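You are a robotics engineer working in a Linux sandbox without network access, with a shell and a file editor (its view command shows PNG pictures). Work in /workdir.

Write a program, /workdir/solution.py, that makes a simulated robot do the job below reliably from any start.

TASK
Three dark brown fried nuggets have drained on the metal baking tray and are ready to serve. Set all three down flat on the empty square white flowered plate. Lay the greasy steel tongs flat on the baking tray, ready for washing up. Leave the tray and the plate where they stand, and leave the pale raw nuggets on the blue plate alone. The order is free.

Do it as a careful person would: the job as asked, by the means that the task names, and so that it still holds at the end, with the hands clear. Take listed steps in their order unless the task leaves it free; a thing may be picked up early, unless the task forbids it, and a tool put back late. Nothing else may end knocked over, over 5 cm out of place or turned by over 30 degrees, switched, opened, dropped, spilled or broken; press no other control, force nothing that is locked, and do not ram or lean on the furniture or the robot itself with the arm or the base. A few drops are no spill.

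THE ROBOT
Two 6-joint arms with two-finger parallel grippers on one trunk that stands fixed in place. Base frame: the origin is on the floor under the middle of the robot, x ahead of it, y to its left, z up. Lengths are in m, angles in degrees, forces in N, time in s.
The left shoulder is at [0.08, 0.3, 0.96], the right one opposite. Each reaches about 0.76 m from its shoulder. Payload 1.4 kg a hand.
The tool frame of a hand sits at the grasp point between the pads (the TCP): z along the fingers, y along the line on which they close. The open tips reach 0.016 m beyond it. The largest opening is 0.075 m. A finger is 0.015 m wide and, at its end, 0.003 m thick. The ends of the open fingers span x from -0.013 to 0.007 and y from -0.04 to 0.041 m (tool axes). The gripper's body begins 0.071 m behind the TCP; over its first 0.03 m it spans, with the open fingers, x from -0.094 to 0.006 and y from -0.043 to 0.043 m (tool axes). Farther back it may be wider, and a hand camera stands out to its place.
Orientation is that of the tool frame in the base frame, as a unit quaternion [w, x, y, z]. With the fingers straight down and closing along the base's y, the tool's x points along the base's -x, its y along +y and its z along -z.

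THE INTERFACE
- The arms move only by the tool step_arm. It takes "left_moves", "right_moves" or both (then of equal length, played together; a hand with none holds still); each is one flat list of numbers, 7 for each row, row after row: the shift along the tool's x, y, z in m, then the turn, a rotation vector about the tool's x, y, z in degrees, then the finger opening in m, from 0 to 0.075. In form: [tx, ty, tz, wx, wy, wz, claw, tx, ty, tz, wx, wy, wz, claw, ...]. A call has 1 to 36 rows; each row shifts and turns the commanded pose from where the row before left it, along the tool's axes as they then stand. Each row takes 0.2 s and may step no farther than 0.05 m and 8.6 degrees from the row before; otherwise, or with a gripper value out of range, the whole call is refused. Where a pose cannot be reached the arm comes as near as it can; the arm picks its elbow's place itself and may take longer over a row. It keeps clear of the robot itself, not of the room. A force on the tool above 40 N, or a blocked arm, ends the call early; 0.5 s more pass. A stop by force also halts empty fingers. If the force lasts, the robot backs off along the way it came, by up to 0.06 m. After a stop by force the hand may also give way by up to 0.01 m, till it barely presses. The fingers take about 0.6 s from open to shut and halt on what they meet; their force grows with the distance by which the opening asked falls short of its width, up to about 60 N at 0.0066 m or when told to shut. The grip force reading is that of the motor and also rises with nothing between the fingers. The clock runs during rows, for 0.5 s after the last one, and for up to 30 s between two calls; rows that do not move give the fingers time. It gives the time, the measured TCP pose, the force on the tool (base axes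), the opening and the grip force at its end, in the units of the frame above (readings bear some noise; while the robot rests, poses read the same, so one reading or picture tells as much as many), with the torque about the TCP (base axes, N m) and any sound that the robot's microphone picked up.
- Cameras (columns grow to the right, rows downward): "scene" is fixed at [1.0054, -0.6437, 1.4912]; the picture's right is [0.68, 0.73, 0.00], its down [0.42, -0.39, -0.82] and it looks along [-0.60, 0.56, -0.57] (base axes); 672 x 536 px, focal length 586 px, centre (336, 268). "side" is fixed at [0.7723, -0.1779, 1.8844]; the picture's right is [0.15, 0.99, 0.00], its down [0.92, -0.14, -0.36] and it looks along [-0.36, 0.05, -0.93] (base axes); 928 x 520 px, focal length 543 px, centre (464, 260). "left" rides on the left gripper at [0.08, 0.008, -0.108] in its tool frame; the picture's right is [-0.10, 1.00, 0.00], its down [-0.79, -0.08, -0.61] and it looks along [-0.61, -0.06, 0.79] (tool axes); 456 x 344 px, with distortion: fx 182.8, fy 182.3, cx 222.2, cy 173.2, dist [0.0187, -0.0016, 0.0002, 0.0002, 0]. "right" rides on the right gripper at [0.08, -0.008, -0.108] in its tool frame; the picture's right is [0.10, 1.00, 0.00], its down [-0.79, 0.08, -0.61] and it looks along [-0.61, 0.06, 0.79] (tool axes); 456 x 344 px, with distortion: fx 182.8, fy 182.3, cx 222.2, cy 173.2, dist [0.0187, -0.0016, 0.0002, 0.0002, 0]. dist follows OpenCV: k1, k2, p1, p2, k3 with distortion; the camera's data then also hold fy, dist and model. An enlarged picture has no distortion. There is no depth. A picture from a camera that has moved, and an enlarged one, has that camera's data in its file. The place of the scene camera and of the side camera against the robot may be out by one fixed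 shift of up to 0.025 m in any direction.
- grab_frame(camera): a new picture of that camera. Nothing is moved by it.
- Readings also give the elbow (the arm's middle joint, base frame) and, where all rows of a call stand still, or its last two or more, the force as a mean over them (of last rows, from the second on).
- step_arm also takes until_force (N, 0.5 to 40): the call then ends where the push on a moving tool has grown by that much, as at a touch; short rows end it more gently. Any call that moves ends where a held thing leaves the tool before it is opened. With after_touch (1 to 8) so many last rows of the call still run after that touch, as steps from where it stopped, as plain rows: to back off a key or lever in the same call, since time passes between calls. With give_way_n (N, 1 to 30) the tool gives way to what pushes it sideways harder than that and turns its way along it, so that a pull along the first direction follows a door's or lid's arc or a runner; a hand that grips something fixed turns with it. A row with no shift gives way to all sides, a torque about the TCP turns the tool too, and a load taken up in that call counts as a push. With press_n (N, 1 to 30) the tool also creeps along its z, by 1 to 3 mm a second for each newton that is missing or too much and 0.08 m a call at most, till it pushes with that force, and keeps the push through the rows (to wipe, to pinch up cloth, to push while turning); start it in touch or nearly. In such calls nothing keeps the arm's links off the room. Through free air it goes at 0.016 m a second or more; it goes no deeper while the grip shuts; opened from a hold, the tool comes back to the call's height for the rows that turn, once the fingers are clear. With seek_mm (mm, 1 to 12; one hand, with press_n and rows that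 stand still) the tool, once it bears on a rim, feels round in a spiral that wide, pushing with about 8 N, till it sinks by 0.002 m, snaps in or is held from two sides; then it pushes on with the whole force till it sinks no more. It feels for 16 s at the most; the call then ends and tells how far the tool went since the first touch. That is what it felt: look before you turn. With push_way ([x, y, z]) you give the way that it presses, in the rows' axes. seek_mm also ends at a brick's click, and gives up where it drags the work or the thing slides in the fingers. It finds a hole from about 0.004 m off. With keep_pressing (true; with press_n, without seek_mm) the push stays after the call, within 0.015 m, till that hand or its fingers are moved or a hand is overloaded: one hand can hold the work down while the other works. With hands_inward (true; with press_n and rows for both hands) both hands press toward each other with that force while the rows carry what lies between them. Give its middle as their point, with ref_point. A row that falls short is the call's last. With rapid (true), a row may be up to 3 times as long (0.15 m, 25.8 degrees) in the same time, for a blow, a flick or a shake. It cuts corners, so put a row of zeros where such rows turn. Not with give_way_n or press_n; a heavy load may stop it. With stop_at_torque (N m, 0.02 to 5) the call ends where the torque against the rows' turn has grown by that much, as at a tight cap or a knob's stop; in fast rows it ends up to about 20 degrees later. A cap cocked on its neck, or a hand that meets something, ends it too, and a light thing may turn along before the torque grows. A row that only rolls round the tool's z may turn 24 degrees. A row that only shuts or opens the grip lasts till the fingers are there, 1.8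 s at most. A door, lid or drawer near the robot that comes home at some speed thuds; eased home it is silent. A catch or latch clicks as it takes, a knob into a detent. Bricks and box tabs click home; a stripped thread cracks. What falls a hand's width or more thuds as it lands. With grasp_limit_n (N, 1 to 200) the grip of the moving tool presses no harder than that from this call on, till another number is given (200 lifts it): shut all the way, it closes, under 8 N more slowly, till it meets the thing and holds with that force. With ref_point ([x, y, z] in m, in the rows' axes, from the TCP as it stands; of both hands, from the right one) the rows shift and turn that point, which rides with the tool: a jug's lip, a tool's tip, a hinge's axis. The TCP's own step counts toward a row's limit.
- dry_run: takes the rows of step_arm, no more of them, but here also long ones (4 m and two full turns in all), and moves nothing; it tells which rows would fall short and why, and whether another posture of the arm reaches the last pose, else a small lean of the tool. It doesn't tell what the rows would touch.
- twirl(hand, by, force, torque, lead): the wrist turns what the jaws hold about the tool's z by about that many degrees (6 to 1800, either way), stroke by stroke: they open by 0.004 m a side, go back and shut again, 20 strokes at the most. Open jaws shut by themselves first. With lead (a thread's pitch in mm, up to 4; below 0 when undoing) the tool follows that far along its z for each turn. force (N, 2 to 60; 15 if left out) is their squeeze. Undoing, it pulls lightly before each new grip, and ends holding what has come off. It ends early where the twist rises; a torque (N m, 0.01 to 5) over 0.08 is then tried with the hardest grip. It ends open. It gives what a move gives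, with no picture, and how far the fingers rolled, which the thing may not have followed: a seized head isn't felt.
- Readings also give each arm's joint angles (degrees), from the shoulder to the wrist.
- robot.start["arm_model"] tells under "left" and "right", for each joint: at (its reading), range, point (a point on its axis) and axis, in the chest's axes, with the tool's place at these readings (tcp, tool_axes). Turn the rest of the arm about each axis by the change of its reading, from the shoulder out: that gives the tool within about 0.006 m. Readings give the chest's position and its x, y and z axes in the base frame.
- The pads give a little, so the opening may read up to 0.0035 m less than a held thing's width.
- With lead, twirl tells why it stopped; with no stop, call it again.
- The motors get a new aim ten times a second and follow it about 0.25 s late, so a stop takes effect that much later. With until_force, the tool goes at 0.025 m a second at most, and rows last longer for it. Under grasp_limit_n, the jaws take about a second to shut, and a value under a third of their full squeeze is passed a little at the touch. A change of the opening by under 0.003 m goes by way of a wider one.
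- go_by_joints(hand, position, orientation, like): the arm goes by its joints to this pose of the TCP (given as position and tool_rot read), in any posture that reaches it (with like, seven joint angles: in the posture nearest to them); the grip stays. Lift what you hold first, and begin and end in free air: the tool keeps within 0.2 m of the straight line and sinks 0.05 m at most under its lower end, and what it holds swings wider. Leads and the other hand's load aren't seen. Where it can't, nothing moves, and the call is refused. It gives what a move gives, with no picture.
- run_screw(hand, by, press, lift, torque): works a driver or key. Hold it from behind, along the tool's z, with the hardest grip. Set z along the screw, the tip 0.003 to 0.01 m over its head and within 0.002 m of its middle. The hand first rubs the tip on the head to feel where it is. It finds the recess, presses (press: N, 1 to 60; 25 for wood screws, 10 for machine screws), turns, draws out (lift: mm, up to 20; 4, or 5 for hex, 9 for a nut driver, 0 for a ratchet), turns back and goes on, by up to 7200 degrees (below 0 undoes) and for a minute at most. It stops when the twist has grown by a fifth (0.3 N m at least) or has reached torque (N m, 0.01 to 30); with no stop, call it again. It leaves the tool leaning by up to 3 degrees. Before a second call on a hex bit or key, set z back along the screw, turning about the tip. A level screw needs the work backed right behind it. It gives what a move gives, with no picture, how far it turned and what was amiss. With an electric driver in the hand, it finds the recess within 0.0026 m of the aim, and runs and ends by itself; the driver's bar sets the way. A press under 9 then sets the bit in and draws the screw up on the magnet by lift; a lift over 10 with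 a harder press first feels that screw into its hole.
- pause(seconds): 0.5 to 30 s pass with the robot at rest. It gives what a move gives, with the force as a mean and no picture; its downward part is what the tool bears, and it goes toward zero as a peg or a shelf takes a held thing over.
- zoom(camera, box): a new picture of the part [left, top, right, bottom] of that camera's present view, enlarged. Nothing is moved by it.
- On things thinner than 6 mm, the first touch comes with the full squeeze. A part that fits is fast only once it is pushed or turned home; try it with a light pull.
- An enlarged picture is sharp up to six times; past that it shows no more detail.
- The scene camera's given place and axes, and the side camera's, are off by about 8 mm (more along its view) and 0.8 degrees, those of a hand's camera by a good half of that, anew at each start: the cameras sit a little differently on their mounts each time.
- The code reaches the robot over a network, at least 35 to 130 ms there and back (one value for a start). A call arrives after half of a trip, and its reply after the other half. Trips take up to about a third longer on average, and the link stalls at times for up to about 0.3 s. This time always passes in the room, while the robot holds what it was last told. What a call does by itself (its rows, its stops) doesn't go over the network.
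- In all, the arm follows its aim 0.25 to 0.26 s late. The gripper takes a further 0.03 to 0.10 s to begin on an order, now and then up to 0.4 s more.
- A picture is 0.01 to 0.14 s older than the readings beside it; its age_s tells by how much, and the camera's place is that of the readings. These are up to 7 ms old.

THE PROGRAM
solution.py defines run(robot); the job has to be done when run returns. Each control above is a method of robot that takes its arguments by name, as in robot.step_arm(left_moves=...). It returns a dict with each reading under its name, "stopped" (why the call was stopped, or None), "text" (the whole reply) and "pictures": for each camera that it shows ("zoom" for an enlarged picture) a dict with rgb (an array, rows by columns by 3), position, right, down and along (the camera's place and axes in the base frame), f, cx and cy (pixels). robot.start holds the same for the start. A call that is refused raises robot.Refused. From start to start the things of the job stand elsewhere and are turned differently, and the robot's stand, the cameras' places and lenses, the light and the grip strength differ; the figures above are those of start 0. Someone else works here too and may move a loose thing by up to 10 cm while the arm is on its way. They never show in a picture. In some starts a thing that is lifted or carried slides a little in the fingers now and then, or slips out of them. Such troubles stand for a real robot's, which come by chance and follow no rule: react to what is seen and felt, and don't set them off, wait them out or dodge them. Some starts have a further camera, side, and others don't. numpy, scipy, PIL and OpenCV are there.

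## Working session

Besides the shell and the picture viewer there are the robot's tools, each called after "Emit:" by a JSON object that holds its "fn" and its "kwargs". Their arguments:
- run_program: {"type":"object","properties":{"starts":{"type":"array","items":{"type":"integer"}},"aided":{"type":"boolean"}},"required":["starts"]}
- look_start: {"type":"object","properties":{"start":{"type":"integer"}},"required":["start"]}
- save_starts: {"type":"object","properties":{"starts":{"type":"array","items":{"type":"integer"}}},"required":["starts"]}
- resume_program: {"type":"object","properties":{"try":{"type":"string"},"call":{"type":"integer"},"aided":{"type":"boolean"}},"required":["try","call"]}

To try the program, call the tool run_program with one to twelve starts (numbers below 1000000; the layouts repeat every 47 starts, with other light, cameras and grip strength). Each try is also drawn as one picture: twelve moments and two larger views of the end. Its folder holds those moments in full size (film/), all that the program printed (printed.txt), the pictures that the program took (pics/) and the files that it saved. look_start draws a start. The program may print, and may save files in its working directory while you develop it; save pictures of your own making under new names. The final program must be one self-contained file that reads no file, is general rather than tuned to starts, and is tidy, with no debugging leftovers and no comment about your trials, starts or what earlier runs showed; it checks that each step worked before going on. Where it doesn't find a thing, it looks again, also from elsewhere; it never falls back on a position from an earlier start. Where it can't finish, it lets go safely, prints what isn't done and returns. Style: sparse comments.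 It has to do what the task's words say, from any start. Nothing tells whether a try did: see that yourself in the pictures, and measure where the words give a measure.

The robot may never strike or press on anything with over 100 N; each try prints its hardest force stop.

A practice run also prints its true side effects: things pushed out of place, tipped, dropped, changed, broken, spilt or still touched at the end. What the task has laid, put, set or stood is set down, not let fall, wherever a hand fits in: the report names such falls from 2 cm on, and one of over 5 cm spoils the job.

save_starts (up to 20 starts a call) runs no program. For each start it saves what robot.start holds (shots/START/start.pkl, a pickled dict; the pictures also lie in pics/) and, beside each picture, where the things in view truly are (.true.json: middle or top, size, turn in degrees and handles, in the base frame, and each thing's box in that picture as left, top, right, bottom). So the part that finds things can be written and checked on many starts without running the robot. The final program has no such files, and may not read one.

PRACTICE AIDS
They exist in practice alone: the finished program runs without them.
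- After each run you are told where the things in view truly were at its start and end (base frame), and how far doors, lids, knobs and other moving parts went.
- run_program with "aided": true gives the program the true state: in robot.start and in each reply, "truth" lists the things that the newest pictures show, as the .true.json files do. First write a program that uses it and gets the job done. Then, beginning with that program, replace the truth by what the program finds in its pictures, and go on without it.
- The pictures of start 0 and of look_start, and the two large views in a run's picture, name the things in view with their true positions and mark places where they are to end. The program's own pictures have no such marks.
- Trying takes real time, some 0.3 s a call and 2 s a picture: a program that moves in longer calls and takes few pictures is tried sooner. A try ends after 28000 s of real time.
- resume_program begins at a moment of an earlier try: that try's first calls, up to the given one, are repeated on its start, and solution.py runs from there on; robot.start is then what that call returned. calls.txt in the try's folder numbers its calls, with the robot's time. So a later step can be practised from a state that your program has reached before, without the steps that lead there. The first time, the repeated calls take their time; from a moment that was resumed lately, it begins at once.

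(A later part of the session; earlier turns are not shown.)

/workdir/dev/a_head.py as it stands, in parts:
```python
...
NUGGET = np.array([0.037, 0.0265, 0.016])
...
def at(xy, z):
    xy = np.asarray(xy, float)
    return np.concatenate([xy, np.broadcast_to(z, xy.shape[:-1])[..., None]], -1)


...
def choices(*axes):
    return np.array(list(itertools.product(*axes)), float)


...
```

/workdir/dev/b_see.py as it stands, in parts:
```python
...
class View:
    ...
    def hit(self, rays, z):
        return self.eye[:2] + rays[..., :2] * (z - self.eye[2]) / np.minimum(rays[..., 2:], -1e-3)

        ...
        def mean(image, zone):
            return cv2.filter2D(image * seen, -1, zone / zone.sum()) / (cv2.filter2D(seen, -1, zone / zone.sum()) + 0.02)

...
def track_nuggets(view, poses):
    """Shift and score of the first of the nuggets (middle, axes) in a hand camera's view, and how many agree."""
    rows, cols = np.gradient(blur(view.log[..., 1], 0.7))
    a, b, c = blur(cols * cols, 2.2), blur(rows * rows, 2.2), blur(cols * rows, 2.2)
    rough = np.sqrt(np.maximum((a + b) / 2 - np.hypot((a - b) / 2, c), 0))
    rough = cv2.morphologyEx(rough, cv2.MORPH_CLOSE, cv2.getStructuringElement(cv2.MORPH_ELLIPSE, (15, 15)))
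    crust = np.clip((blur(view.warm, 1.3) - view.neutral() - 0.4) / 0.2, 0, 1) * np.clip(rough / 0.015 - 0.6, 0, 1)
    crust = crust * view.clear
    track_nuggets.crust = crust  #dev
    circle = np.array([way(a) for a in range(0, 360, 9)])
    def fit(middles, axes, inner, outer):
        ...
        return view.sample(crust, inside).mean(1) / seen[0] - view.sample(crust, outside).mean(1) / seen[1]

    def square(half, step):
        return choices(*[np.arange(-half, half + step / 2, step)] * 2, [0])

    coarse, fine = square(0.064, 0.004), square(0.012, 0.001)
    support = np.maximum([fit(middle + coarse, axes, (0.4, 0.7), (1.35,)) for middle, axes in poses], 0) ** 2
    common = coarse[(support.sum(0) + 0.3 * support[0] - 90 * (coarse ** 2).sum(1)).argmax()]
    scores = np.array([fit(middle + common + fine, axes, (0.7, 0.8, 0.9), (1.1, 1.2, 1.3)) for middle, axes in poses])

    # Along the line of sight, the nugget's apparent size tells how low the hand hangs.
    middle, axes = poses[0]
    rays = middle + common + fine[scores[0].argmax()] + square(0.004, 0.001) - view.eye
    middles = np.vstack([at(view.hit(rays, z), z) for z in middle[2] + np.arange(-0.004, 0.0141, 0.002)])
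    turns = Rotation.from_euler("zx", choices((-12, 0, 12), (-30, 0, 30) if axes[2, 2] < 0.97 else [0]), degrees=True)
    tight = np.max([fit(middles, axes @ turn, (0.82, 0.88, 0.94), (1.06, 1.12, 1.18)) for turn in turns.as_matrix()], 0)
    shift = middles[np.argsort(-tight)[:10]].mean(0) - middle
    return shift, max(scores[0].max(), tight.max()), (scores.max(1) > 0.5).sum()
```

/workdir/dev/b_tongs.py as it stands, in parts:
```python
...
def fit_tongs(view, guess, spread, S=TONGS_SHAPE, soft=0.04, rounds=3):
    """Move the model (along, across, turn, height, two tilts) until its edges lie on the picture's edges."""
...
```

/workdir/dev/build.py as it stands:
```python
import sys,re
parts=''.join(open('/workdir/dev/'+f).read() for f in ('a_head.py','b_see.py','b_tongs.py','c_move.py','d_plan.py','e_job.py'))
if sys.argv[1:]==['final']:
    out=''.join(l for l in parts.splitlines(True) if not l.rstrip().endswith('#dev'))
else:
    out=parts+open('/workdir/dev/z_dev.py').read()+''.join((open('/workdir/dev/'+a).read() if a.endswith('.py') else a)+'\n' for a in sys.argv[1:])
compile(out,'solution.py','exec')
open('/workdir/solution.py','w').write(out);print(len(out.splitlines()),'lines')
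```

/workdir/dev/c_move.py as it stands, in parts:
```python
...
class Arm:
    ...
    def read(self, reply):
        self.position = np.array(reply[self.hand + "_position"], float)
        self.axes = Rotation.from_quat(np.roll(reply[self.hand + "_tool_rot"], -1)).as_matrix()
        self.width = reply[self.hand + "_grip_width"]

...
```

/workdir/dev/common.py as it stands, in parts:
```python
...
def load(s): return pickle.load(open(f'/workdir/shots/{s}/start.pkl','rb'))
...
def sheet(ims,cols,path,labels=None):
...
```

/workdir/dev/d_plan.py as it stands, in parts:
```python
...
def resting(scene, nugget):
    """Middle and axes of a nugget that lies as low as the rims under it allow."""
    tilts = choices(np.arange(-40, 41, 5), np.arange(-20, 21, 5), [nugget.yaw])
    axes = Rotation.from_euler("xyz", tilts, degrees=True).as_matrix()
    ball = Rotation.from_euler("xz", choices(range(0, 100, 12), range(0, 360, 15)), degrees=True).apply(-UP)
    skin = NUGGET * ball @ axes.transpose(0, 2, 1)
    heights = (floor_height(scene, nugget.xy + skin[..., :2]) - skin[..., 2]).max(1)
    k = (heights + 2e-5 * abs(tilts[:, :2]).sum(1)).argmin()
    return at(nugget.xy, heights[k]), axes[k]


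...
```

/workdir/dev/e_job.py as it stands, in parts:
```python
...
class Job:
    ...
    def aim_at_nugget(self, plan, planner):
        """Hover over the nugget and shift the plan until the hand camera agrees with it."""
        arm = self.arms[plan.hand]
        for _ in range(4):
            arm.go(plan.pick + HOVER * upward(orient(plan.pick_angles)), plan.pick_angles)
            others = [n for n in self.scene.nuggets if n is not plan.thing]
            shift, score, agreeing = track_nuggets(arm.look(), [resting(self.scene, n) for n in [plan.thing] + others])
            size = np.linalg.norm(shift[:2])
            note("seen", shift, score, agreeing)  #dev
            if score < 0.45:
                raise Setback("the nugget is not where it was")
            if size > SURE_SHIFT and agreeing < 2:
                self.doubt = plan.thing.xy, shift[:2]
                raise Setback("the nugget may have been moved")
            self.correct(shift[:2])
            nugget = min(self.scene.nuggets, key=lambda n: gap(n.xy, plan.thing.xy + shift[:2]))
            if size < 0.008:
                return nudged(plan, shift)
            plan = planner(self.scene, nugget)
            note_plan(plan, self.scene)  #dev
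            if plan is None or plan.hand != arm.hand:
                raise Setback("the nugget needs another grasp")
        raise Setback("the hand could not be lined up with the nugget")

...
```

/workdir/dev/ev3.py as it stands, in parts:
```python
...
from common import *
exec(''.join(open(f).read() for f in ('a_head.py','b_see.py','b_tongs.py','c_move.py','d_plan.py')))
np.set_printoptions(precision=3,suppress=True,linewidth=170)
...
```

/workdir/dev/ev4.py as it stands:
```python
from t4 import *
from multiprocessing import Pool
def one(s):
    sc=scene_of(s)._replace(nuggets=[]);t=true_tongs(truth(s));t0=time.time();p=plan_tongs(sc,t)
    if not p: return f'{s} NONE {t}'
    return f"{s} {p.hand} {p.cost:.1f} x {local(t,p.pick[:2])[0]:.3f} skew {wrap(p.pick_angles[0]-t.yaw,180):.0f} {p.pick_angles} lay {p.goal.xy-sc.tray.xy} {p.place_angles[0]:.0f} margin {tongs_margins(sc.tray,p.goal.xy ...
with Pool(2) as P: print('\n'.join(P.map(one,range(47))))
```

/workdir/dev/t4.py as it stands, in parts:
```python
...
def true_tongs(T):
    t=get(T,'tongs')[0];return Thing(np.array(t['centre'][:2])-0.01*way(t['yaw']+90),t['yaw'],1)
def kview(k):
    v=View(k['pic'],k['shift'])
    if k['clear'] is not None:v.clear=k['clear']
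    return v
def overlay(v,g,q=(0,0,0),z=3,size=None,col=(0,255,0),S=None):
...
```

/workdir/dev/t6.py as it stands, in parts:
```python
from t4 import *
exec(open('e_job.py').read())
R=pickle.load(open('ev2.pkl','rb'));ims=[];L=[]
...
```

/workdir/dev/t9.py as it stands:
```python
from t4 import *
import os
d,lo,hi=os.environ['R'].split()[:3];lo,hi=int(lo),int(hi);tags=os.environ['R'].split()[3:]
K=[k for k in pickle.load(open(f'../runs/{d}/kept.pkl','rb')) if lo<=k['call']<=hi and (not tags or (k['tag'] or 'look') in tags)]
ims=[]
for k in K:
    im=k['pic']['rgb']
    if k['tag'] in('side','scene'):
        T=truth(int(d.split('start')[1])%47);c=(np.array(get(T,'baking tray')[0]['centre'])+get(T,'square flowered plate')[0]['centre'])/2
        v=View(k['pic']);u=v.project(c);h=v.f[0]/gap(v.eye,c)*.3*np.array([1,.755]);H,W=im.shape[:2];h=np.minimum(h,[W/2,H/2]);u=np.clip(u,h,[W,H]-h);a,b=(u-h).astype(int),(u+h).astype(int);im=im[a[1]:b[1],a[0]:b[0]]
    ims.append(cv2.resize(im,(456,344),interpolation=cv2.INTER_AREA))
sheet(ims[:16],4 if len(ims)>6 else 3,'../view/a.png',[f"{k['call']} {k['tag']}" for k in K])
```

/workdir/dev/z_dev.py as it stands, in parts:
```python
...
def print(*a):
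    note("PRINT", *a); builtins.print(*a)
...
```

View /workdir/view/a.png

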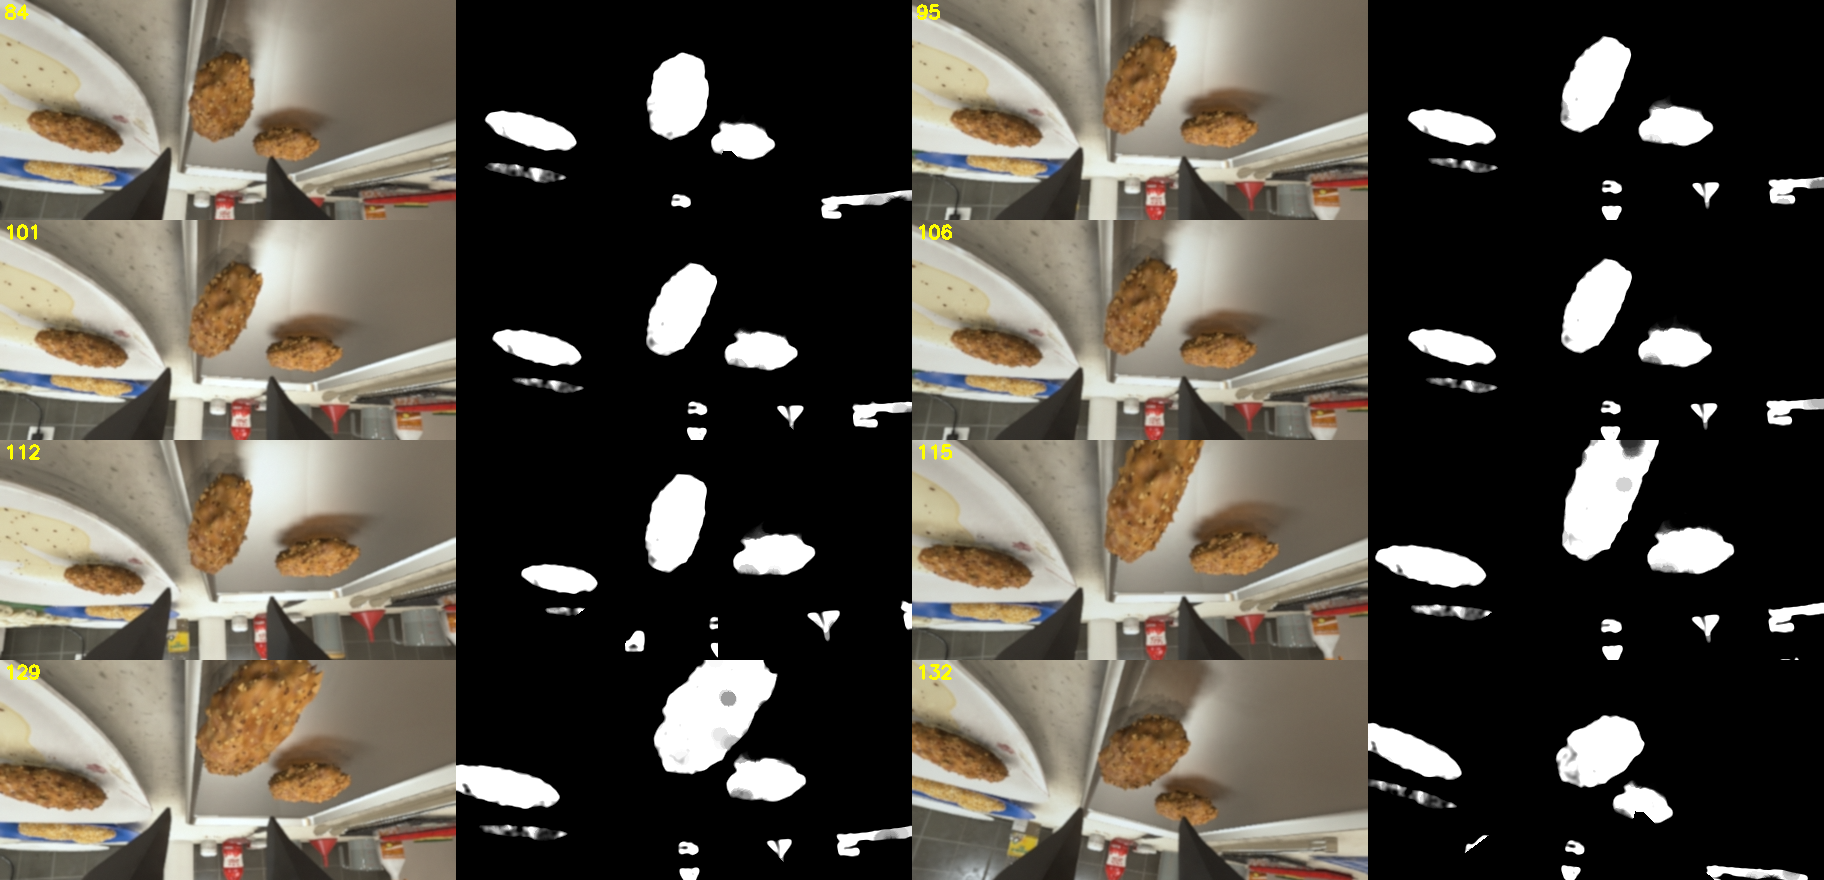

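```bash
cd /workdir/dev; python3 - <<'E'
s=open('d_plan.py').read()
s=s.replace("    skin = NUGGET * ball @ axes.transpose(0, 2, 1)\n","    skin = NUGGET * ball / (abs(ball) ** 3).sum(1, keepdims=True) ** (1 / 3) @ axes.transpose(0, 2, 1)\n")
s=s.replace("np.arange(-40, 41, 5), np.arange(-20, 21, 5)","np.arange(-50, 51, 5), np.arange(-25, 26, 5)")
open('d_plan.py','w').write(s)
s=open('b_see.py').read()
a=s.index("    scores = np.array([fit(middle + common + fine")
s=s[:a]+'''    middle, axes = poses[0]
    turns = Rotation.from_euler("zx", choices((-12, 0, 12), (-18, 0, 18) if axes[2, 2] < 0.98 else [0]), degrees=True)
    lies = [(middle, axes @ turn) for turn in turns.as_matrix()]
    scores = np.array([fit(m + common + fine, a, (0.7, 0.8, 0.9), (1.1, 1.2, 1.3)) for m, a in poses[1:] + lies])
    others, own = scores[:len(poses) - 1], scores[len(poses) - 1:]
    lie, spot = np.unravel_index(own.argmax(), own.shape)

    # Along the line of sight, the nugget's apparent size tells how low the hand hangs.
    rays = middle + common + fine[spot] + square(0.004, 0.001) - view.eye
    middles = np.vstack([at(view.hit(rays, z), z) for z in middle[2] + np.arange(-0.004, 0.0141, 0.002)])
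    tight = fit(middles, lies[lie][1], (0.82, 0.88, 0.94), (1.06, 1.12, 1.18))
    return middles[np.argsort(-tight)[:10]].mean(0) - middle, own.max(), (others.max(1) > 0.5).sum()
'''
s=s.replace("and how many agree.","and how many others agree.")
open('b_see.py','w').write(s)
s=open('e_job.py').read()
s=s.replace("and agreeing < 2:","and not agreeing:")
open('e_job.py','w').write(s)
E
R="009_* 011_* 012_*" python3 t8.py
cat > t11.py <<'E'
from t4 import *
import os
ims=[];L=[]
for d in sorted(sum([glob.glob(f'../runs/{g}') for g in os.environ['R'].split()],[])):
  for k in pickle.load(open(f'{d}/kept.pkl','rb')):
    if not k['truth'] or not get(k['truth'],'tongs'):continue
    sp={'inspect':(0.025, 0.012, 3, 0.005, 1.5, 1.5),'hover':(0.003, 0.008, 2, 0.005, 1.5, 1.5)}.get(k['tag'])
    if not sp:continue
    v=kview(k);t=true_tongs(k['truth']);g=fit_tongs(v,t,sp)
    ims.append(overlay(v,g,fit_tongs.rest,size=(456,400)));L.append(f"{d[-2:]} {k['call']} {k['tag']} {g.score:.2f}")
sheet(ims[:12],4,'../view/a.png',L)
E
R="012_* 011_*" python3 t11.py
```

```text
12_start12 84 [11. 40.  4.] [-1.  5.  5.] 0.88 2 tilt 37 25 z 0.938 0.939
12_start12 95 [ 5. 44.  5.] [3. 4. 2.] 0.94 2 tilt 53 30 z 0.939 0.94
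12_start12 101 [ 5. 44.  4.] [7. 4. 0.] 0.95 2 tilt 53 30 z 0.939 0.94
12_start12 106 [ 5. 44.  5.] [ 7.  5. -0.] 0.96 2 tilt 53 30 z 0.939 0.94
12_start12 112 [-3. 44.  8.] [3. 3. 3.] 0.95 2 tilt 53 30 z 0.939 0.94
12_start12 115 [ 5. 44.  8.] [5. 1. 2.] 0.90 2 tilt 53 30 z 0.939 0.94
12_start12 129 [ 9. 44.  8.] [4. 6. 2.] 0.96 2 tilt 17 16 z 0.935 0.937
12_start12 132 [17. 44. -4.] [7. 7. 1.] 0.95 2 tilt 17 16 z 0.935 0.937
[[ -4.995 -10.735  -3.6     0.709]
 [ -4.388  -6.312  -3.4     0.752]
 [  5.389   3.652   0.5     0.907]
 [ 10.606  12.769   8.27    0.962]
 [ 11.915  15.815   9.4     0.992]]
```

View /workdir/view/a.png

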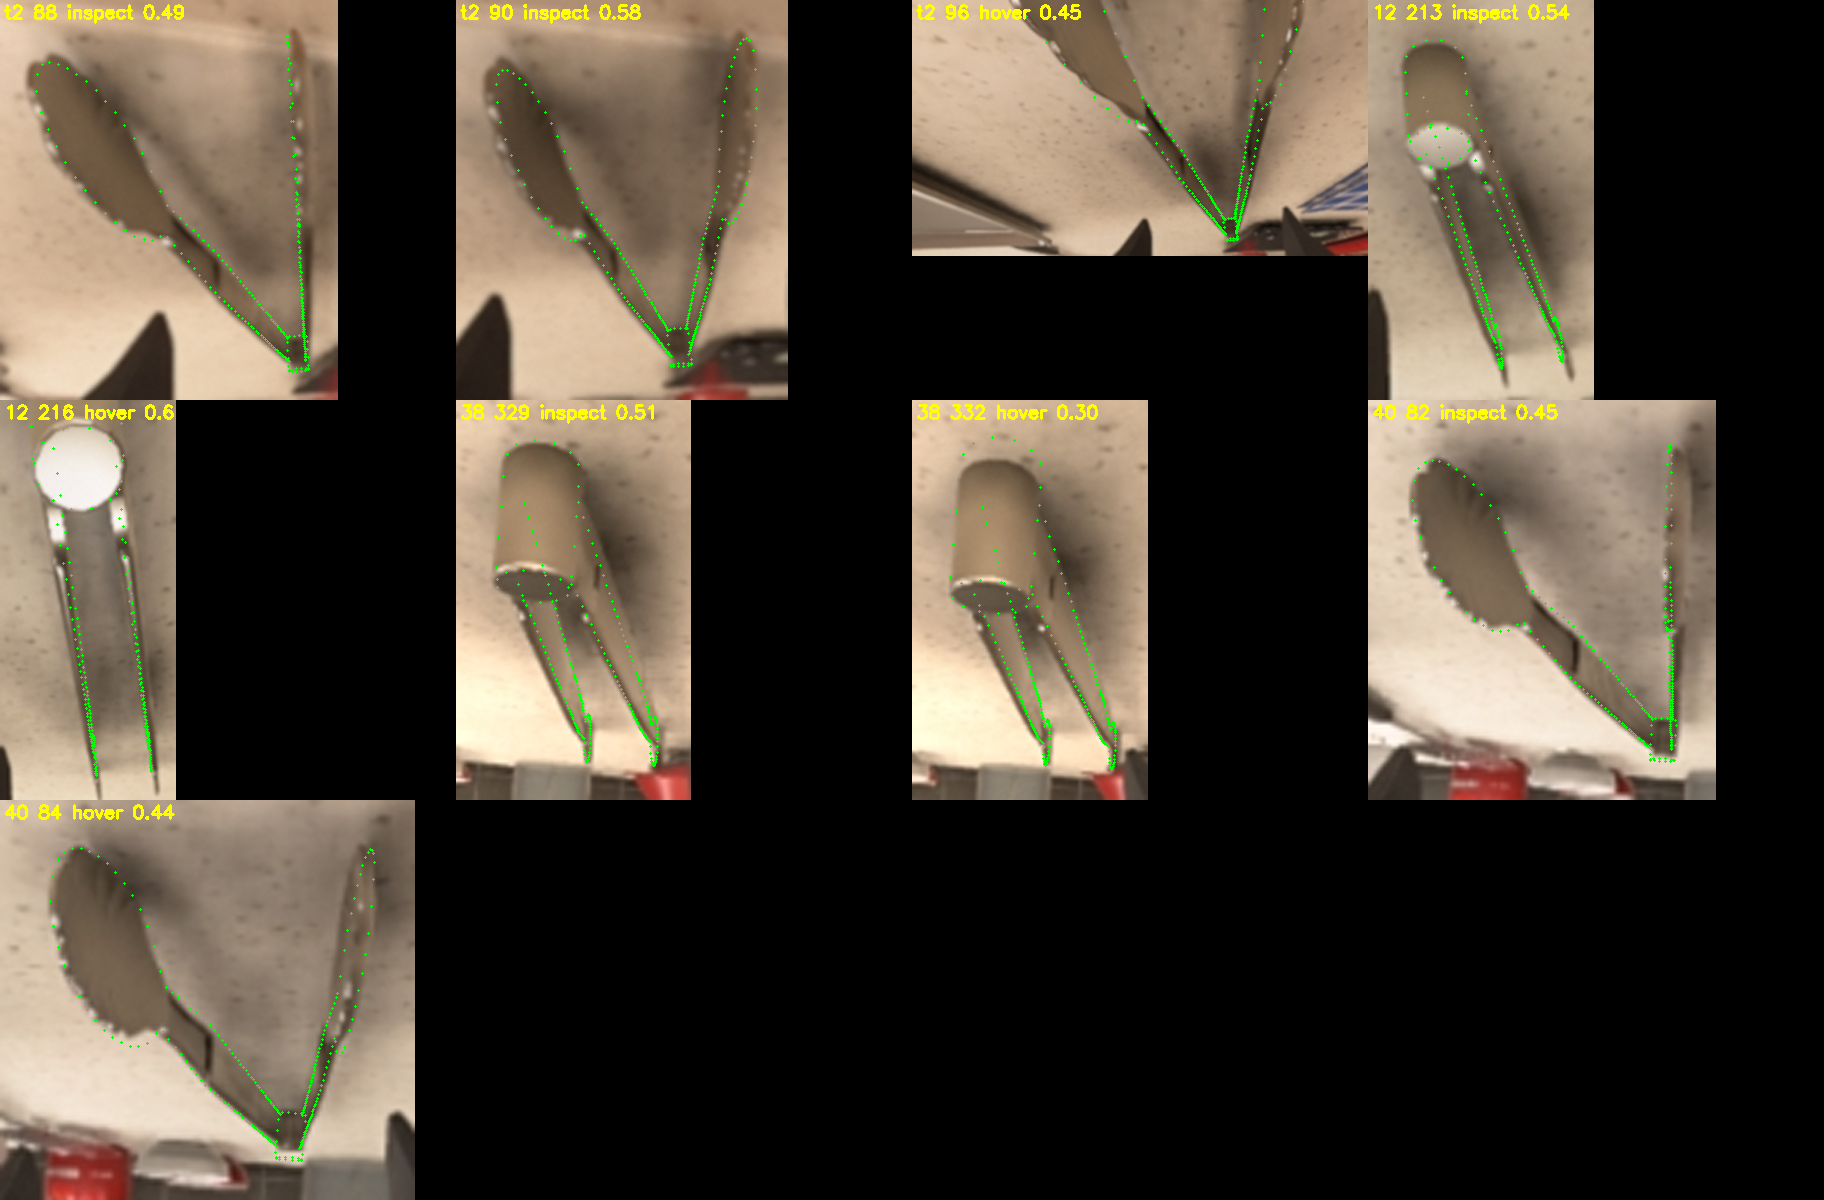

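```bash
cd /workdir/dev
cat > sumry.py <<'E'
import glob,os,re
for d in sorted(sum([glob.glob(f'/workdir/runs/{g}') for g in os.environ['R'].split()],[])):
    if not os.path.exists(d+'/log.txt'): print(d,'no log');continue
    L=open(d+'/log.txt').read().splitlines();o=[]
    for l in L:
        c,l=re.match(r'\[(\d+) \d+s\] (.*)',l).groups();l=re.sub(r'\s+',' ',l.strip()).replace('[ ','[').replace(' ]',']')
        mm=lambda s:','.join('%.0f'%(float(x)*1000) for x in s.split())
        if m:=re.match(r'PLAN (\w)\w+ (\S+) pick \[.*?\] \[(.*?)\]',l): o.append('P%s%.1f(%s)'%(m[1],float(m[2]),','.join('%.0f'%float(x) for x in m[3].split())))
        elif m:=re.match(r'seen \[(.*?)\] (\S+) (\d)',l): o.append(f's[{mm(m[1])}]{float(m[2]):.2f}')
        elif m:=re.match(r'spy down true - read TCP \[(.*?)\]',l): o.append('d['+','.join('%.0f'%float(x) for x in m[1].split())+']')
        elif m:=re.match(r'width (\S+)',l): o.append('w'+mm(m[1]))
        elif m:=re.match(r'(inspect|hover) \[(.*?)\] (\S+) (\S+)',l): o.append(f'{m[1][0]}[{mm(m[2])}]{float(m[3]):.0f}/{float(m[4]):.2f}')
        elif m:=re.match(r'TONGS (\w+) rough (\S+) \[.*?\] \S+ (\S+) margin \[(.*?)\]',l): o.append(f'\n   T{m[1]} {m[2]}/{float(m[3]):.2f} m{min(map(float,m[4].split()))*1000:.0f}')
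        elif l.startswith('SCENE'): o.append(f'\n   @{c}')
        elif m:=re.match(r"view \[('\w+')\] (\w+)",l): o.append(f'V{m[1]}{m[2]}')
        elif m:=re.match(r'plate \[(.*?)\] (\S+) \[.*?\] (\S+)',l):
            if max(abs(float(x)) for x in m[1].split())>.006:o.append(f'plate[{mm(m[1])}]{m[2]}/{m[3]}')
        elif l.startswith('PRINT'): o.append('<<'+l[6:].replace('Looking again: ','')[:90]+'>>')
        elif l.startswith('STOPPED') and 'None' in l: o.append('REACH')
        elif l.startswith('END'): o.append(l)
    print(d[14:],' '.join(o))
E
python3 build.py SPY=True
```

```text
1272 lines
```

Emit:
{"fn": "run_program", "kwargs": {"starts": [85,86,61,89,54,71], "aided": true}}

```text
start 85: the program ran to its end; ended at 244 s after 130 calls; force stops 0; side effects: none; picture: runs/013_start85/film.png
truly, at the start (base frame, m): fried chicken nugget middle [0.54, -0.18, 0.934], turned -90.0 degrees; nugget plate top [0.655, -0.41, 0.919], turned -90.0 degrees; fried chicken nugget middle [0.56, -0.08, 0.933], turned -90.0 degrees; fried chicken nugget middle [0.64, -0.15, 0.933], turned -90.0 degrees; tongs middle [0.766, 0.139, 0.928], turned 24.0 degrees; baking sheet top [0.65, -0.13, 0.918], turned 0.0 degrees; tea towel middle [0.649, 0.41, 0.917]; square flowered plate middle [0.655, -0.41, 0.929], turned -90.0 degrees; baking tray middle [0.65, -0.13, 0.923], turned 0.0 degrees; kitchen scale tare button middle [0.819, 0.275, 0.933], slid to -0.0 (shut 0.0, open 0.002); left cupboard door middle [0.572, 0.145, 0.513], turned to 0.0 degrees (shut 0.0, open 108.0)
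truly, at the end (base frame, m): fried chicken nugget middle [0.66, -0.339, 0.935], turned -168.0 degrees; nugget plate top [0.655, -0.408, 0.919], turned -90.0 degrees; fried chicken nugget middle [0.644, -0.443, 0.934], turned -180.0 degrees; fried chicken nugget middle [0.6, -0.387, 0.934], turned -120.0 degrees; tongs middle [0.663, -0.097, 0.932], turned -25.0 degrees; baking sheet top [0.65, -0.13, 0.918], turned 0.0 degrees; tea towel middle [0.649, 0.41, 0.917]; square flowered plate middle [0.655, -0.408, 0.929], turned -90.0 degrees
truly, parts that move: kitchen scale tare button slides from 0 (shut) to 2 (open) mm: -0 at the start, -0 to -0 on the way, -0 at the end; left cupboard door turns from 0 (shut) to 108 (open) degrees: 0 at the start, 0 to 0 on the way, 0 at the end
Looking again: the right hand was stopped: stopped in row 8 (right hand): the held thing left the tool; the commanded pose is now the measured one
True True

start 86: the program ran to its end; ended at 482 s after 266 calls; force stops 0; side effects: none; picture: runs/013_start86/film.png
truly, at the start (base frame, m): fried chicken nugget middle [0.54, 0.02, 0.934], turned -90.0 degrees; nugget plate top [0.655, -0.21, 0.919], turned -90.0 degrees; fried chicken nugget middle [0.56, 0.12, 0.933], turned -90.0 degrees; fried chicken nugget middle [0.64, 0.05, 0.933], turned -90.0 degrees; tongs middle [0.677, 0.306, 0.928], turned 18.0 degrees; baking sheet top [0.65, 0.07, 0.918], turned 0.0 degrees; square flowered plate middle [0.655, -0.21, 0.929], turned -90.0 degrees; baking tray middle [0.65, 0.07, 0.923], turned 0.0 degrees; tea towel middle [0.649, 0.61, 0.917]; left cupboard door middle [0.572, 0.345, 0.513], turned to 0.0 degrees (shut 0.0, open 108.0)
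truly, at the end (base frame, m): fried chicken nugget middle [0.654, -0.286, 0.935], turned -139.0 degrees; nugget plate top [0.64, -0.24, 0.919], turned -89.0 degrees; fried chicken nugget middle [0.629, -0.199, 0.934], turned 10.0 degrees; fried chicken nugget middle [0.584, -0.254, 0.934], turned -134.0 degrees; tongs middle [0.637, 0.044, 0.932], turned -34.0 degrees; baking sheet top [0.635, 0.025, 0.918], turned -12.0 degrees; tea towel middle [0.649, 0.61, 0.917]
truly, parts that move: left cupboard door turns from 0 (shut) to 108 (open) degrees: 0 at the start, 0 to 0 on the way, 0 at the end; right cupboard door turns from 0 (shut) to 108 (open) degrees: 0 at the start, 0 to 0 on the way, 0 at the end; kitchen scale tare button slides from 0 (shut) to 2 (open) mm: -0 at the start, -0 to -0 on the way, -0 at the end
Looking again: the nugget may have been moved
Looking again: the left hand was stopped: stopped in row 1 (left hand): the held thing left the tool; the commanded pose is now the measured one
Looking again: the nugget may have been moved
True True

start 61: the program ran to its end; ended at 473 s after 239 calls; force stops 0; side effects: nugget plate tipped; nugget plate on the floor; baking sheet was pushed out of place; nugget plate was pushed out of place; picture: runs/013_start61/film.png
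truly, at the start (base frame, m): fried chicken nugget middle [0.49, 0.07, 0.934], turned -90.0 degrees; nugget plate top [0.575, -0.179, 0.919], turned 97.0 degrees; fried chicken nugget middle [0.51, 0.17, 0.933], turned -90.0 degrees; fried chicken nugget middle [0.59, 0.1, 0.933], turned -90.0 degrees; tongs middle [0.645, 0.353, 0.928], turned 4.0 degrees; baking sheet top [0.6, 0.12, 0.918], turned 0.0 degrees; square flowered plate middle [0.575, -0.179, 0.929], turned 97.0 degrees; baking tray middle [0.6, 0.12, 0.923], turned 0.0 degrees; left cupboard door middle [0.522, 0.395, 0.513], turned to 0.0 degrees (shut 0.0, open 108.0)
truly, at the end (base frame, m): nugget plate top [0.239, -0.374, 0.029], turned 129.0 degrees; tongs middle [0.473, -0.036, 0.932], turned -10.0 degrees; baking sheet top [0.48, -0.059, 0.918], turned -39.0 degrees; tea towel middle [0.599, 0.66, 0.917]
truly, parts that move: left cupboard door turns from 0 (shut) to 108 (open) degrees: 0 at the start, 0 to 0 on the way, 0 at the end; right cupboard door turns from 0 (shut) to 108 (open) degrees: 0 at the start, 0 to 0 on the way, 0 at the end; kitchen scale tare button slides from 0 (shut) to 2 (open) mm: -0 at the start, -0 to -0 on the way, -0 at the end
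Looking again: the nugget may have been moved
True True

start 89: the program ran to its end; ended at 205 s after 112 calls; force stops 0; side effects: none; picture: runs/013_start89/film.png
truly, at the start (base frame, m): fried chicken nugget middle [0.54, -0.18, 0.934], turned -90.0 degrees; nugget plate top [0.655, -0.41, 0.919], turned -90.0 degrees; fried chicken nugget middle [0.56, -0.08, 0.933], turned -90.0 degrees; fried chicken nugget middle [0.64, -0.15, 0.933], turned -90.0 degrees; tongs middle [0.804, 0.079, 0.928], turned -7.0 degrees; baking sheet top [0.65, -0.13, 0.918], turned 0.0 degrees; tea towel middle [0.649, 0.41, 0.917]; square flowered plate middle [0.655, -0.41, 0.929], turned -90.0 degrees; baking tray middle [0.65, -0.13, 0.923], turned 0.0 degrees; kitchen scale tare button middle [0.819, 0.275, 0.933], slid to -0.0 (shut 0.0, open 0.002); left cupboard door middle [0.572, 0.145, 0.513], turned to 0.0 degrees (shut 0.0, open 108.0)
truly, at the end (base frame, m): fried chicken nugget middle [0.636, -0.45, 0.935], turned -162.0 degrees; nugget plate top [0.655, -0.41, 0.919], turned -90.0 degrees; fried chicken nugget middle [0.599, -0.378, 0.934], turned -118.0 degrees; fried chicken nugget middle [0.661, -0.357, 0.934], turned -162.0 degrees; tongs middle [0.649, -0.118, 0.932], turned -24.0 degrees; baking sheet top [0.65, -0.13, 0.918], turned 0.0 degrees; tea towel middle [0.649, 0.41, 0.917]; square flowered plate middle [0.655, -0.41, 0.929], turned -90.0 degrees
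truly, parts that move: kitchen scale tare button slides from 0 (shut) to 2 (open) mm: -0 at the start, -0 to -0 on the way, -0 at the end; left cupboard door turns from 0 (shut) to 108 (open) degrees: 0 at the start, 0 to 0 on the way, 0 at the end; right cupboard door turns from 0 (shut) to 108 (open) degrees: 0 at the start, 0 to 0 on the way, 0 at the end
True True

start 54: the program ran to its end; ended at 219 s after 117 calls; force stops 0; side effects: none; picture: runs/013_start54/film.png
truly, at the start (base frame, m): fried chicken nugget middle [0.49, -0.13, 0.934], turned -90.0 degrees; nugget plate top [0.605, -0.36, 0.919], turned -90.0 degrees; fried chicken nugget middle [0.51, -0.03, 0.933], turned -90.0 degrees; fried chicken nugget middle [0.59, -0.1, 0.933], turned -90.0 degrees; tongs middle [0.765, 0.13, 0.928], turned 7.0 degrees; baking sheet top [0.6, -0.08, 0.918], turned 0.0 degrees; tea towel middle [0.599, 0.46, 0.917]; square flowered plate middle [0.605, -0.36, 0.929], turned -90.0 degrees; baking tray middle [0.6, -0.08, 0.923], turned 0.0 degrees; kitchen scale tare button middle [0.769, 0.325, 0.933], slid to -0.0 (shut 0.0, open 0.002); left cupboard door middle [0.522, 0.195, 0.513], turned to 0.0 degrees (shut 0.0, open 108.0); right cupboard door middle [0.522, -0.261, 0.513], turned to 0.0 degrees (shut 0.0, open 108.0)
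truly, at the end (base frame, m): fried chicken nugget middle [0.629, -0.315, 0.935], turned -171.0 degrees; nugget plate top [0.605, -0.36, 0.919], turned -90.0 degrees; fried chicken nugget middle [0.628, -0.408, 0.934], turned -165.0 degrees; fried chicken nugget middle [0.554, -0.362, 0.934], turned -95.0 degrees; tongs middle [0.602, -0.066, 0.932], turned -26.0 degrees; baking sheet top [0.6, -0.08, 0.918], turned 0.0 degrees; tea towel middle [0.599, 0.46, 0.917]; square flowered plate middle [0.605, -0.36, 0.929], turned -90.0 degrees
truly, parts that move: kitchen scale tare button slides from 0 (shut) to 2 (open) mm: -0 at the start, -0 to -0 on the way, -0 at the end; left cupboard door turns from 0 (shut) to 108 (open) degrees: 0 at the start, 0 to 0 on the way, 0 at the end; right cupboard door turns from 0 (shut) to 108 (open) degrees: 0 at the start, 0 to 0 on the way, 0 at the end
True True

start 71: the program ran to its end; ended at 318 s after 158 calls; force stops 0; side effects: none; picture: runs/013_start71/film.png
truly, at the start (base frame, m): fried chicken nugget middle [0.49, 0.07, 0.934], turned -90.0 degrees; nugget plate top [0.574, -0.19, 0.919], turned -180.0 degrees; fried chicken nugget middle [0.51, 0.17, 0.933], turned -90.0 degrees; fried chicken nugget middle [0.59, 0.1, 0.933], turned -90.0 degrees; tongs middle [0.672, 0.351, 0.928], turned 26.0 degrees; baking sheet top [0.6, 0.12, 0.918], turned 0.0 degrees; square flowered plate middle [0.574, -0.19, 0.929], turned -180.0 degrees; baking tray middle [0.6, 0.12, 0.923], turned 0.0 degrees; left cupboard door middle [0.522, 0.395, 0.513], turned to 0.0 degrees (shut 0.0, open 108.0)
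truly, at the end (base frame, m): fried chicken nugget middle [0.609, -0.157, 0.935], turned -121.0 degrees; nugget plate top [0.574, -0.19, 0.919], turned -180.0 degrees; fried chicken nugget middle [0.588, -0.238, 0.934], turned 38.0 degrees; fried chicken nugget middle [0.528, -0.181, 0.934], turned -127.0 degrees; tongs middle [0.602, 0.141, 0.932], turned -22.0 degrees; baking sheet top [0.6, 0.12, 0.918], turned 0.0 degrees; tea towel middle [0.599, 0.66, 0.917]
truly, parts that move: left cupboard door turns from 0 (shut) to 108 (open) degrees: 0 at the start, 0 to 0 on the way, 0 at the end; right cupboard door turns from 0 (shut) to 108 (open) degrees: 0 at the start, 0 to 0 on the way, 0 at the end; kitchen scale tare button slides from 0 (shut) to 2 (open) mm: -0 at the start, -0 to -0 on the way, -0 at the end
True True
```

```bash
cd /workdir/dev; R="013_*" python3 sumry.py
```

```text
013_start54 
   @7 Pr1.6(98,40,0) s[20,7,1]0.79 Pr2.2(98,40,-4) s[-1,-2,0]0.83 d[1,-11,-9] w46 plate[-7,-254]0.303/0.462 w44 
   @30 Pr1.9(83,40,0) s[1,-15,1]0.93 Pr2.0(83,40,0) s[0,-3,3]0.92 d[-3,9,-9] w46 w46 
   @56 Pr3.1(72,40,-8) s[-1,8,-1]0.93 Pr3.2(72,40,-8) s[0,-2,-0]0.92 d[1,2,-12] w48 w48 
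   @81 
   Tside 0.45/0.65 m-143 Pl7.5(6,46,-8) i[3,-5]-2/0.55 Pl7.2(4,46,-4) h[1,-0]-0/0.51 d[128,29,-10] w15 w15 w15 
   Tside 0.59/0.61 m30 <<True True>> END cpu 53.782
013_start61 
   @7 Pr2.3(83,40,-8) s[5,-4,0]0.83 d[-3,-8,-7] w45 plate[27,-262]0.229/0.516 w45 
   @30 Pl2.0(-79,28,0) s[1,-16,-4]0.84 Pl1.9(-79,32,0) s[-0,-2,-3]0.86 d[-6,13,-6] w46 w46 
   @54 Pr1.1(21,36,0) s[1,11,-3]0.82 Pr1.3(13,40,0) s[2,-1,-1]0.79 d[-10,-2,-5] w48 w47 
   @76 Pl3.3(-61,44,4) s[3,-16,-1]0.85 Pl3.2(-61,44,4) s[-0,1,1]0.85 d[-10,15,-11] w44 w44 
   @104 Pr1.3(55,40,0) s[-5,23,-3]0.93 <<the nugget may have been moved>> 
   @110 Pr1.4(55,40,-4) s[0,-3,-1]0.96 d[-5,-6,-7] w46 w46 
   @136 
   Tside 0.59/0.59 m-143 Pl0.9(4,37,0) i[13,-5]-1/0.62 Pl1.2(4,37,0) h[8,2]-0/0.55 d[25,12,-11] w12 w12 w12 
   Tside 0.62/0.63 m-26 Pl0.7(-30,34,0) i[26,-12]2/0.47 Pl1.0(-28,37,0) h[0,-3]0/0.58 d[4,16,-3] w13 w13 w11 
   Tside 0.54/0.57 m-76 Pl0.9(-55,37,0) i[33,-15]0/0.44 Pl1.2(-54,37,0) i[-10,2]-1/0.33 Pl1.2(-55,37,0) h[3,0]1/0.68 d[25,-12,-4] w13 w13 w13 
   Tside 0.66/0.73 m12 <<True True>> END cpu 124.121
013_start71 
   @7 Pr1.8(83,40,-4) s[9,9,-1]0.81 Pr2.3(83,40,-8) s[1,4,-2]0.81 d[0,-12,-7] w44 w44 
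   @35 Pl2.0(-80,28,0) s[-3,-11,-2]0.91 Pl1.7(-80,28,0) s[-0,1,-2]0.93 d[2,2,-3] w47 w47 
   @56 Pr1.0(12,36,0) s[12,1,-3]0.79 Pr1.2(12,40,0) s[3,-1,-3]0.80 d[-14,-1,-4] w47 w47 
   @80 Pl3.4(-60,44,4) s[-13,3,-4]0.86 Pl2.7(-68,44,4) s[1,2,-4]0.84 d[1,-5,-4] w47 w47 
   @102 Pr1.1(64,36,-4) s[3,2,-4]0.90 d[-4,-10,-6] w45 w45 
   @122 
   Tside 0.49/0.67 m-194 Pl1.5(25,40,0) i[-1,-6]1/0.61 Pl1.7(25,43,0) h[2,4]0/0.64 d[32,24,-4] w12 w12 w13 
   Tside 0.63/0.60 m28 <<True True>> END cpu 76.621
013_start85 
   @7 Pr3.1(71,48,0) s[-10,-7,3]0.79 Pr2.8(87,44,-8) s[-0,10,1]0.80 Pr2.8(87,44,-8) s[1,-3,3]0.81 d[-9,-12,-13] w45 w45 
   @34 Pr2.5(76,44,-4) s[-2,-6,4]0.90 d[-7,-3,-11] w45 w44 
   @56 Pr6.2(55,44,-12) s[2,1,5]0.83 d[-8,-10,-16] <<the right hand was stopped: stopped in row 8 (right hand): the held thing left the tool; t>> 
   @68 Pr3.5(51,48,-8) s[1,1,4]0.84 d[-10,-8,-11] w50 w50 
   @87 
   Tside 0.37/0.47 m-213 Pl11.7(20,46,-8) i[32,-13]-3/0.51 Pl17.5(13,49,-8) i[19,2]1/0.46 Pl27.9(14,52,-8) h[0,0]-0/0.43 d[103,60,-8] w15 w15 w15 
   Tside 0.73/0.61 m21 <<True True>> END cpu 59.761
013_start86 
   @7 Pr3.1(82,44,-8) s[11,-11,-2]0.81 Pr3.1(74,48,-4) s[2,-3,-1]0.77 d[-7,0,-6] w45 w45 
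   @34 Pl3.9(-81,44,4) s[5,-25,3]0.63 <<the nugget may have been moved>> 
   @40 Pl3.8(-81,48,4) s[-2,10,5]0.68 Pl3.8(-81,48,4) s[-1,-0,2]0.64 d[-10,19,-10] w45 w44 
   @65 Pr1.6(-7,44,0) s[-4,10,-4]0.82 Pr1.6(-7,44,0) s[2,-0,-4]0.83 d[-7,5,-6] w47 w47 
   @93 Pl7.3(-61,48,16) s[15,-16,6]0.47 Pl13.6(-61,48,24) s[-0,-6,12]0.49 d[-13,32,-34] <<the left hand was stopped: stopped in row 1 (left hand): the held thing left the tool; the>> 
   @114 Pl12.7(-60,48,24) s[-10,13,12]0.58 Pl6.8(-44,48,12) s[16,-6,8]0.55 Pl13.4(-60,48,24) s[-14,5,10]0.61 Pl7.3(-52,48,16) s[7,1,8]0.58 d[-14,16,-27] w43 w43 
   @157 Pr2.9(65,48,-4) s[-14,19,-4]0.84 <<the nugget may have been moved>> 
   @163 Pr2.9(65,48,0) s[1,1,-4]0.89 d[-6,-3,2] w46 w46 
   @184 
   Tside 0.61/0.63 m-182 Pl1.6(18,37,0) i[13,-9]-1/0.68 Pl1.8(17,40,0) h[4,5]0/0.57 d[39,27,-17] w13 w13 w13 REACH 
   Tside 0.72/0.64 m-2 Pl1.6(-25,43,0) i[-5,-14]-2/0.54 Pl1.6(-27,40,0) h[7,2]-1/0.59 d[43,-8,-16] w13 w13 w13 
   Tside 0.72/0.64 m25 <<True True>> END cpu 117.22
013_start89 
   @7 Pr3.3(83,44,-8) s[-1,-7,-2]0.81 d[-2,-6,-4] w45 w45 
   @28 Pr3.4(76,44,-4) s[1,-6,-1]0.95 d[-3,2,-6] w46 w46 
   @52 Pr6.3(57,44,-12) s[-2,0,-1]0.93 d[-1,-2,-15] w42 w41 
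   @77 
   Tside 0.55/0.62 m-131 Pl16.9(-7,52,0) i[-3,-3]-1/0.57 Pl12.8(-8,49,-8) h[1,4]0/0.55 d[136,-10,-6] w15 w15 w15 
   Tside 0.67/0.69 m28 <<True True>> END cpu 48.445
```

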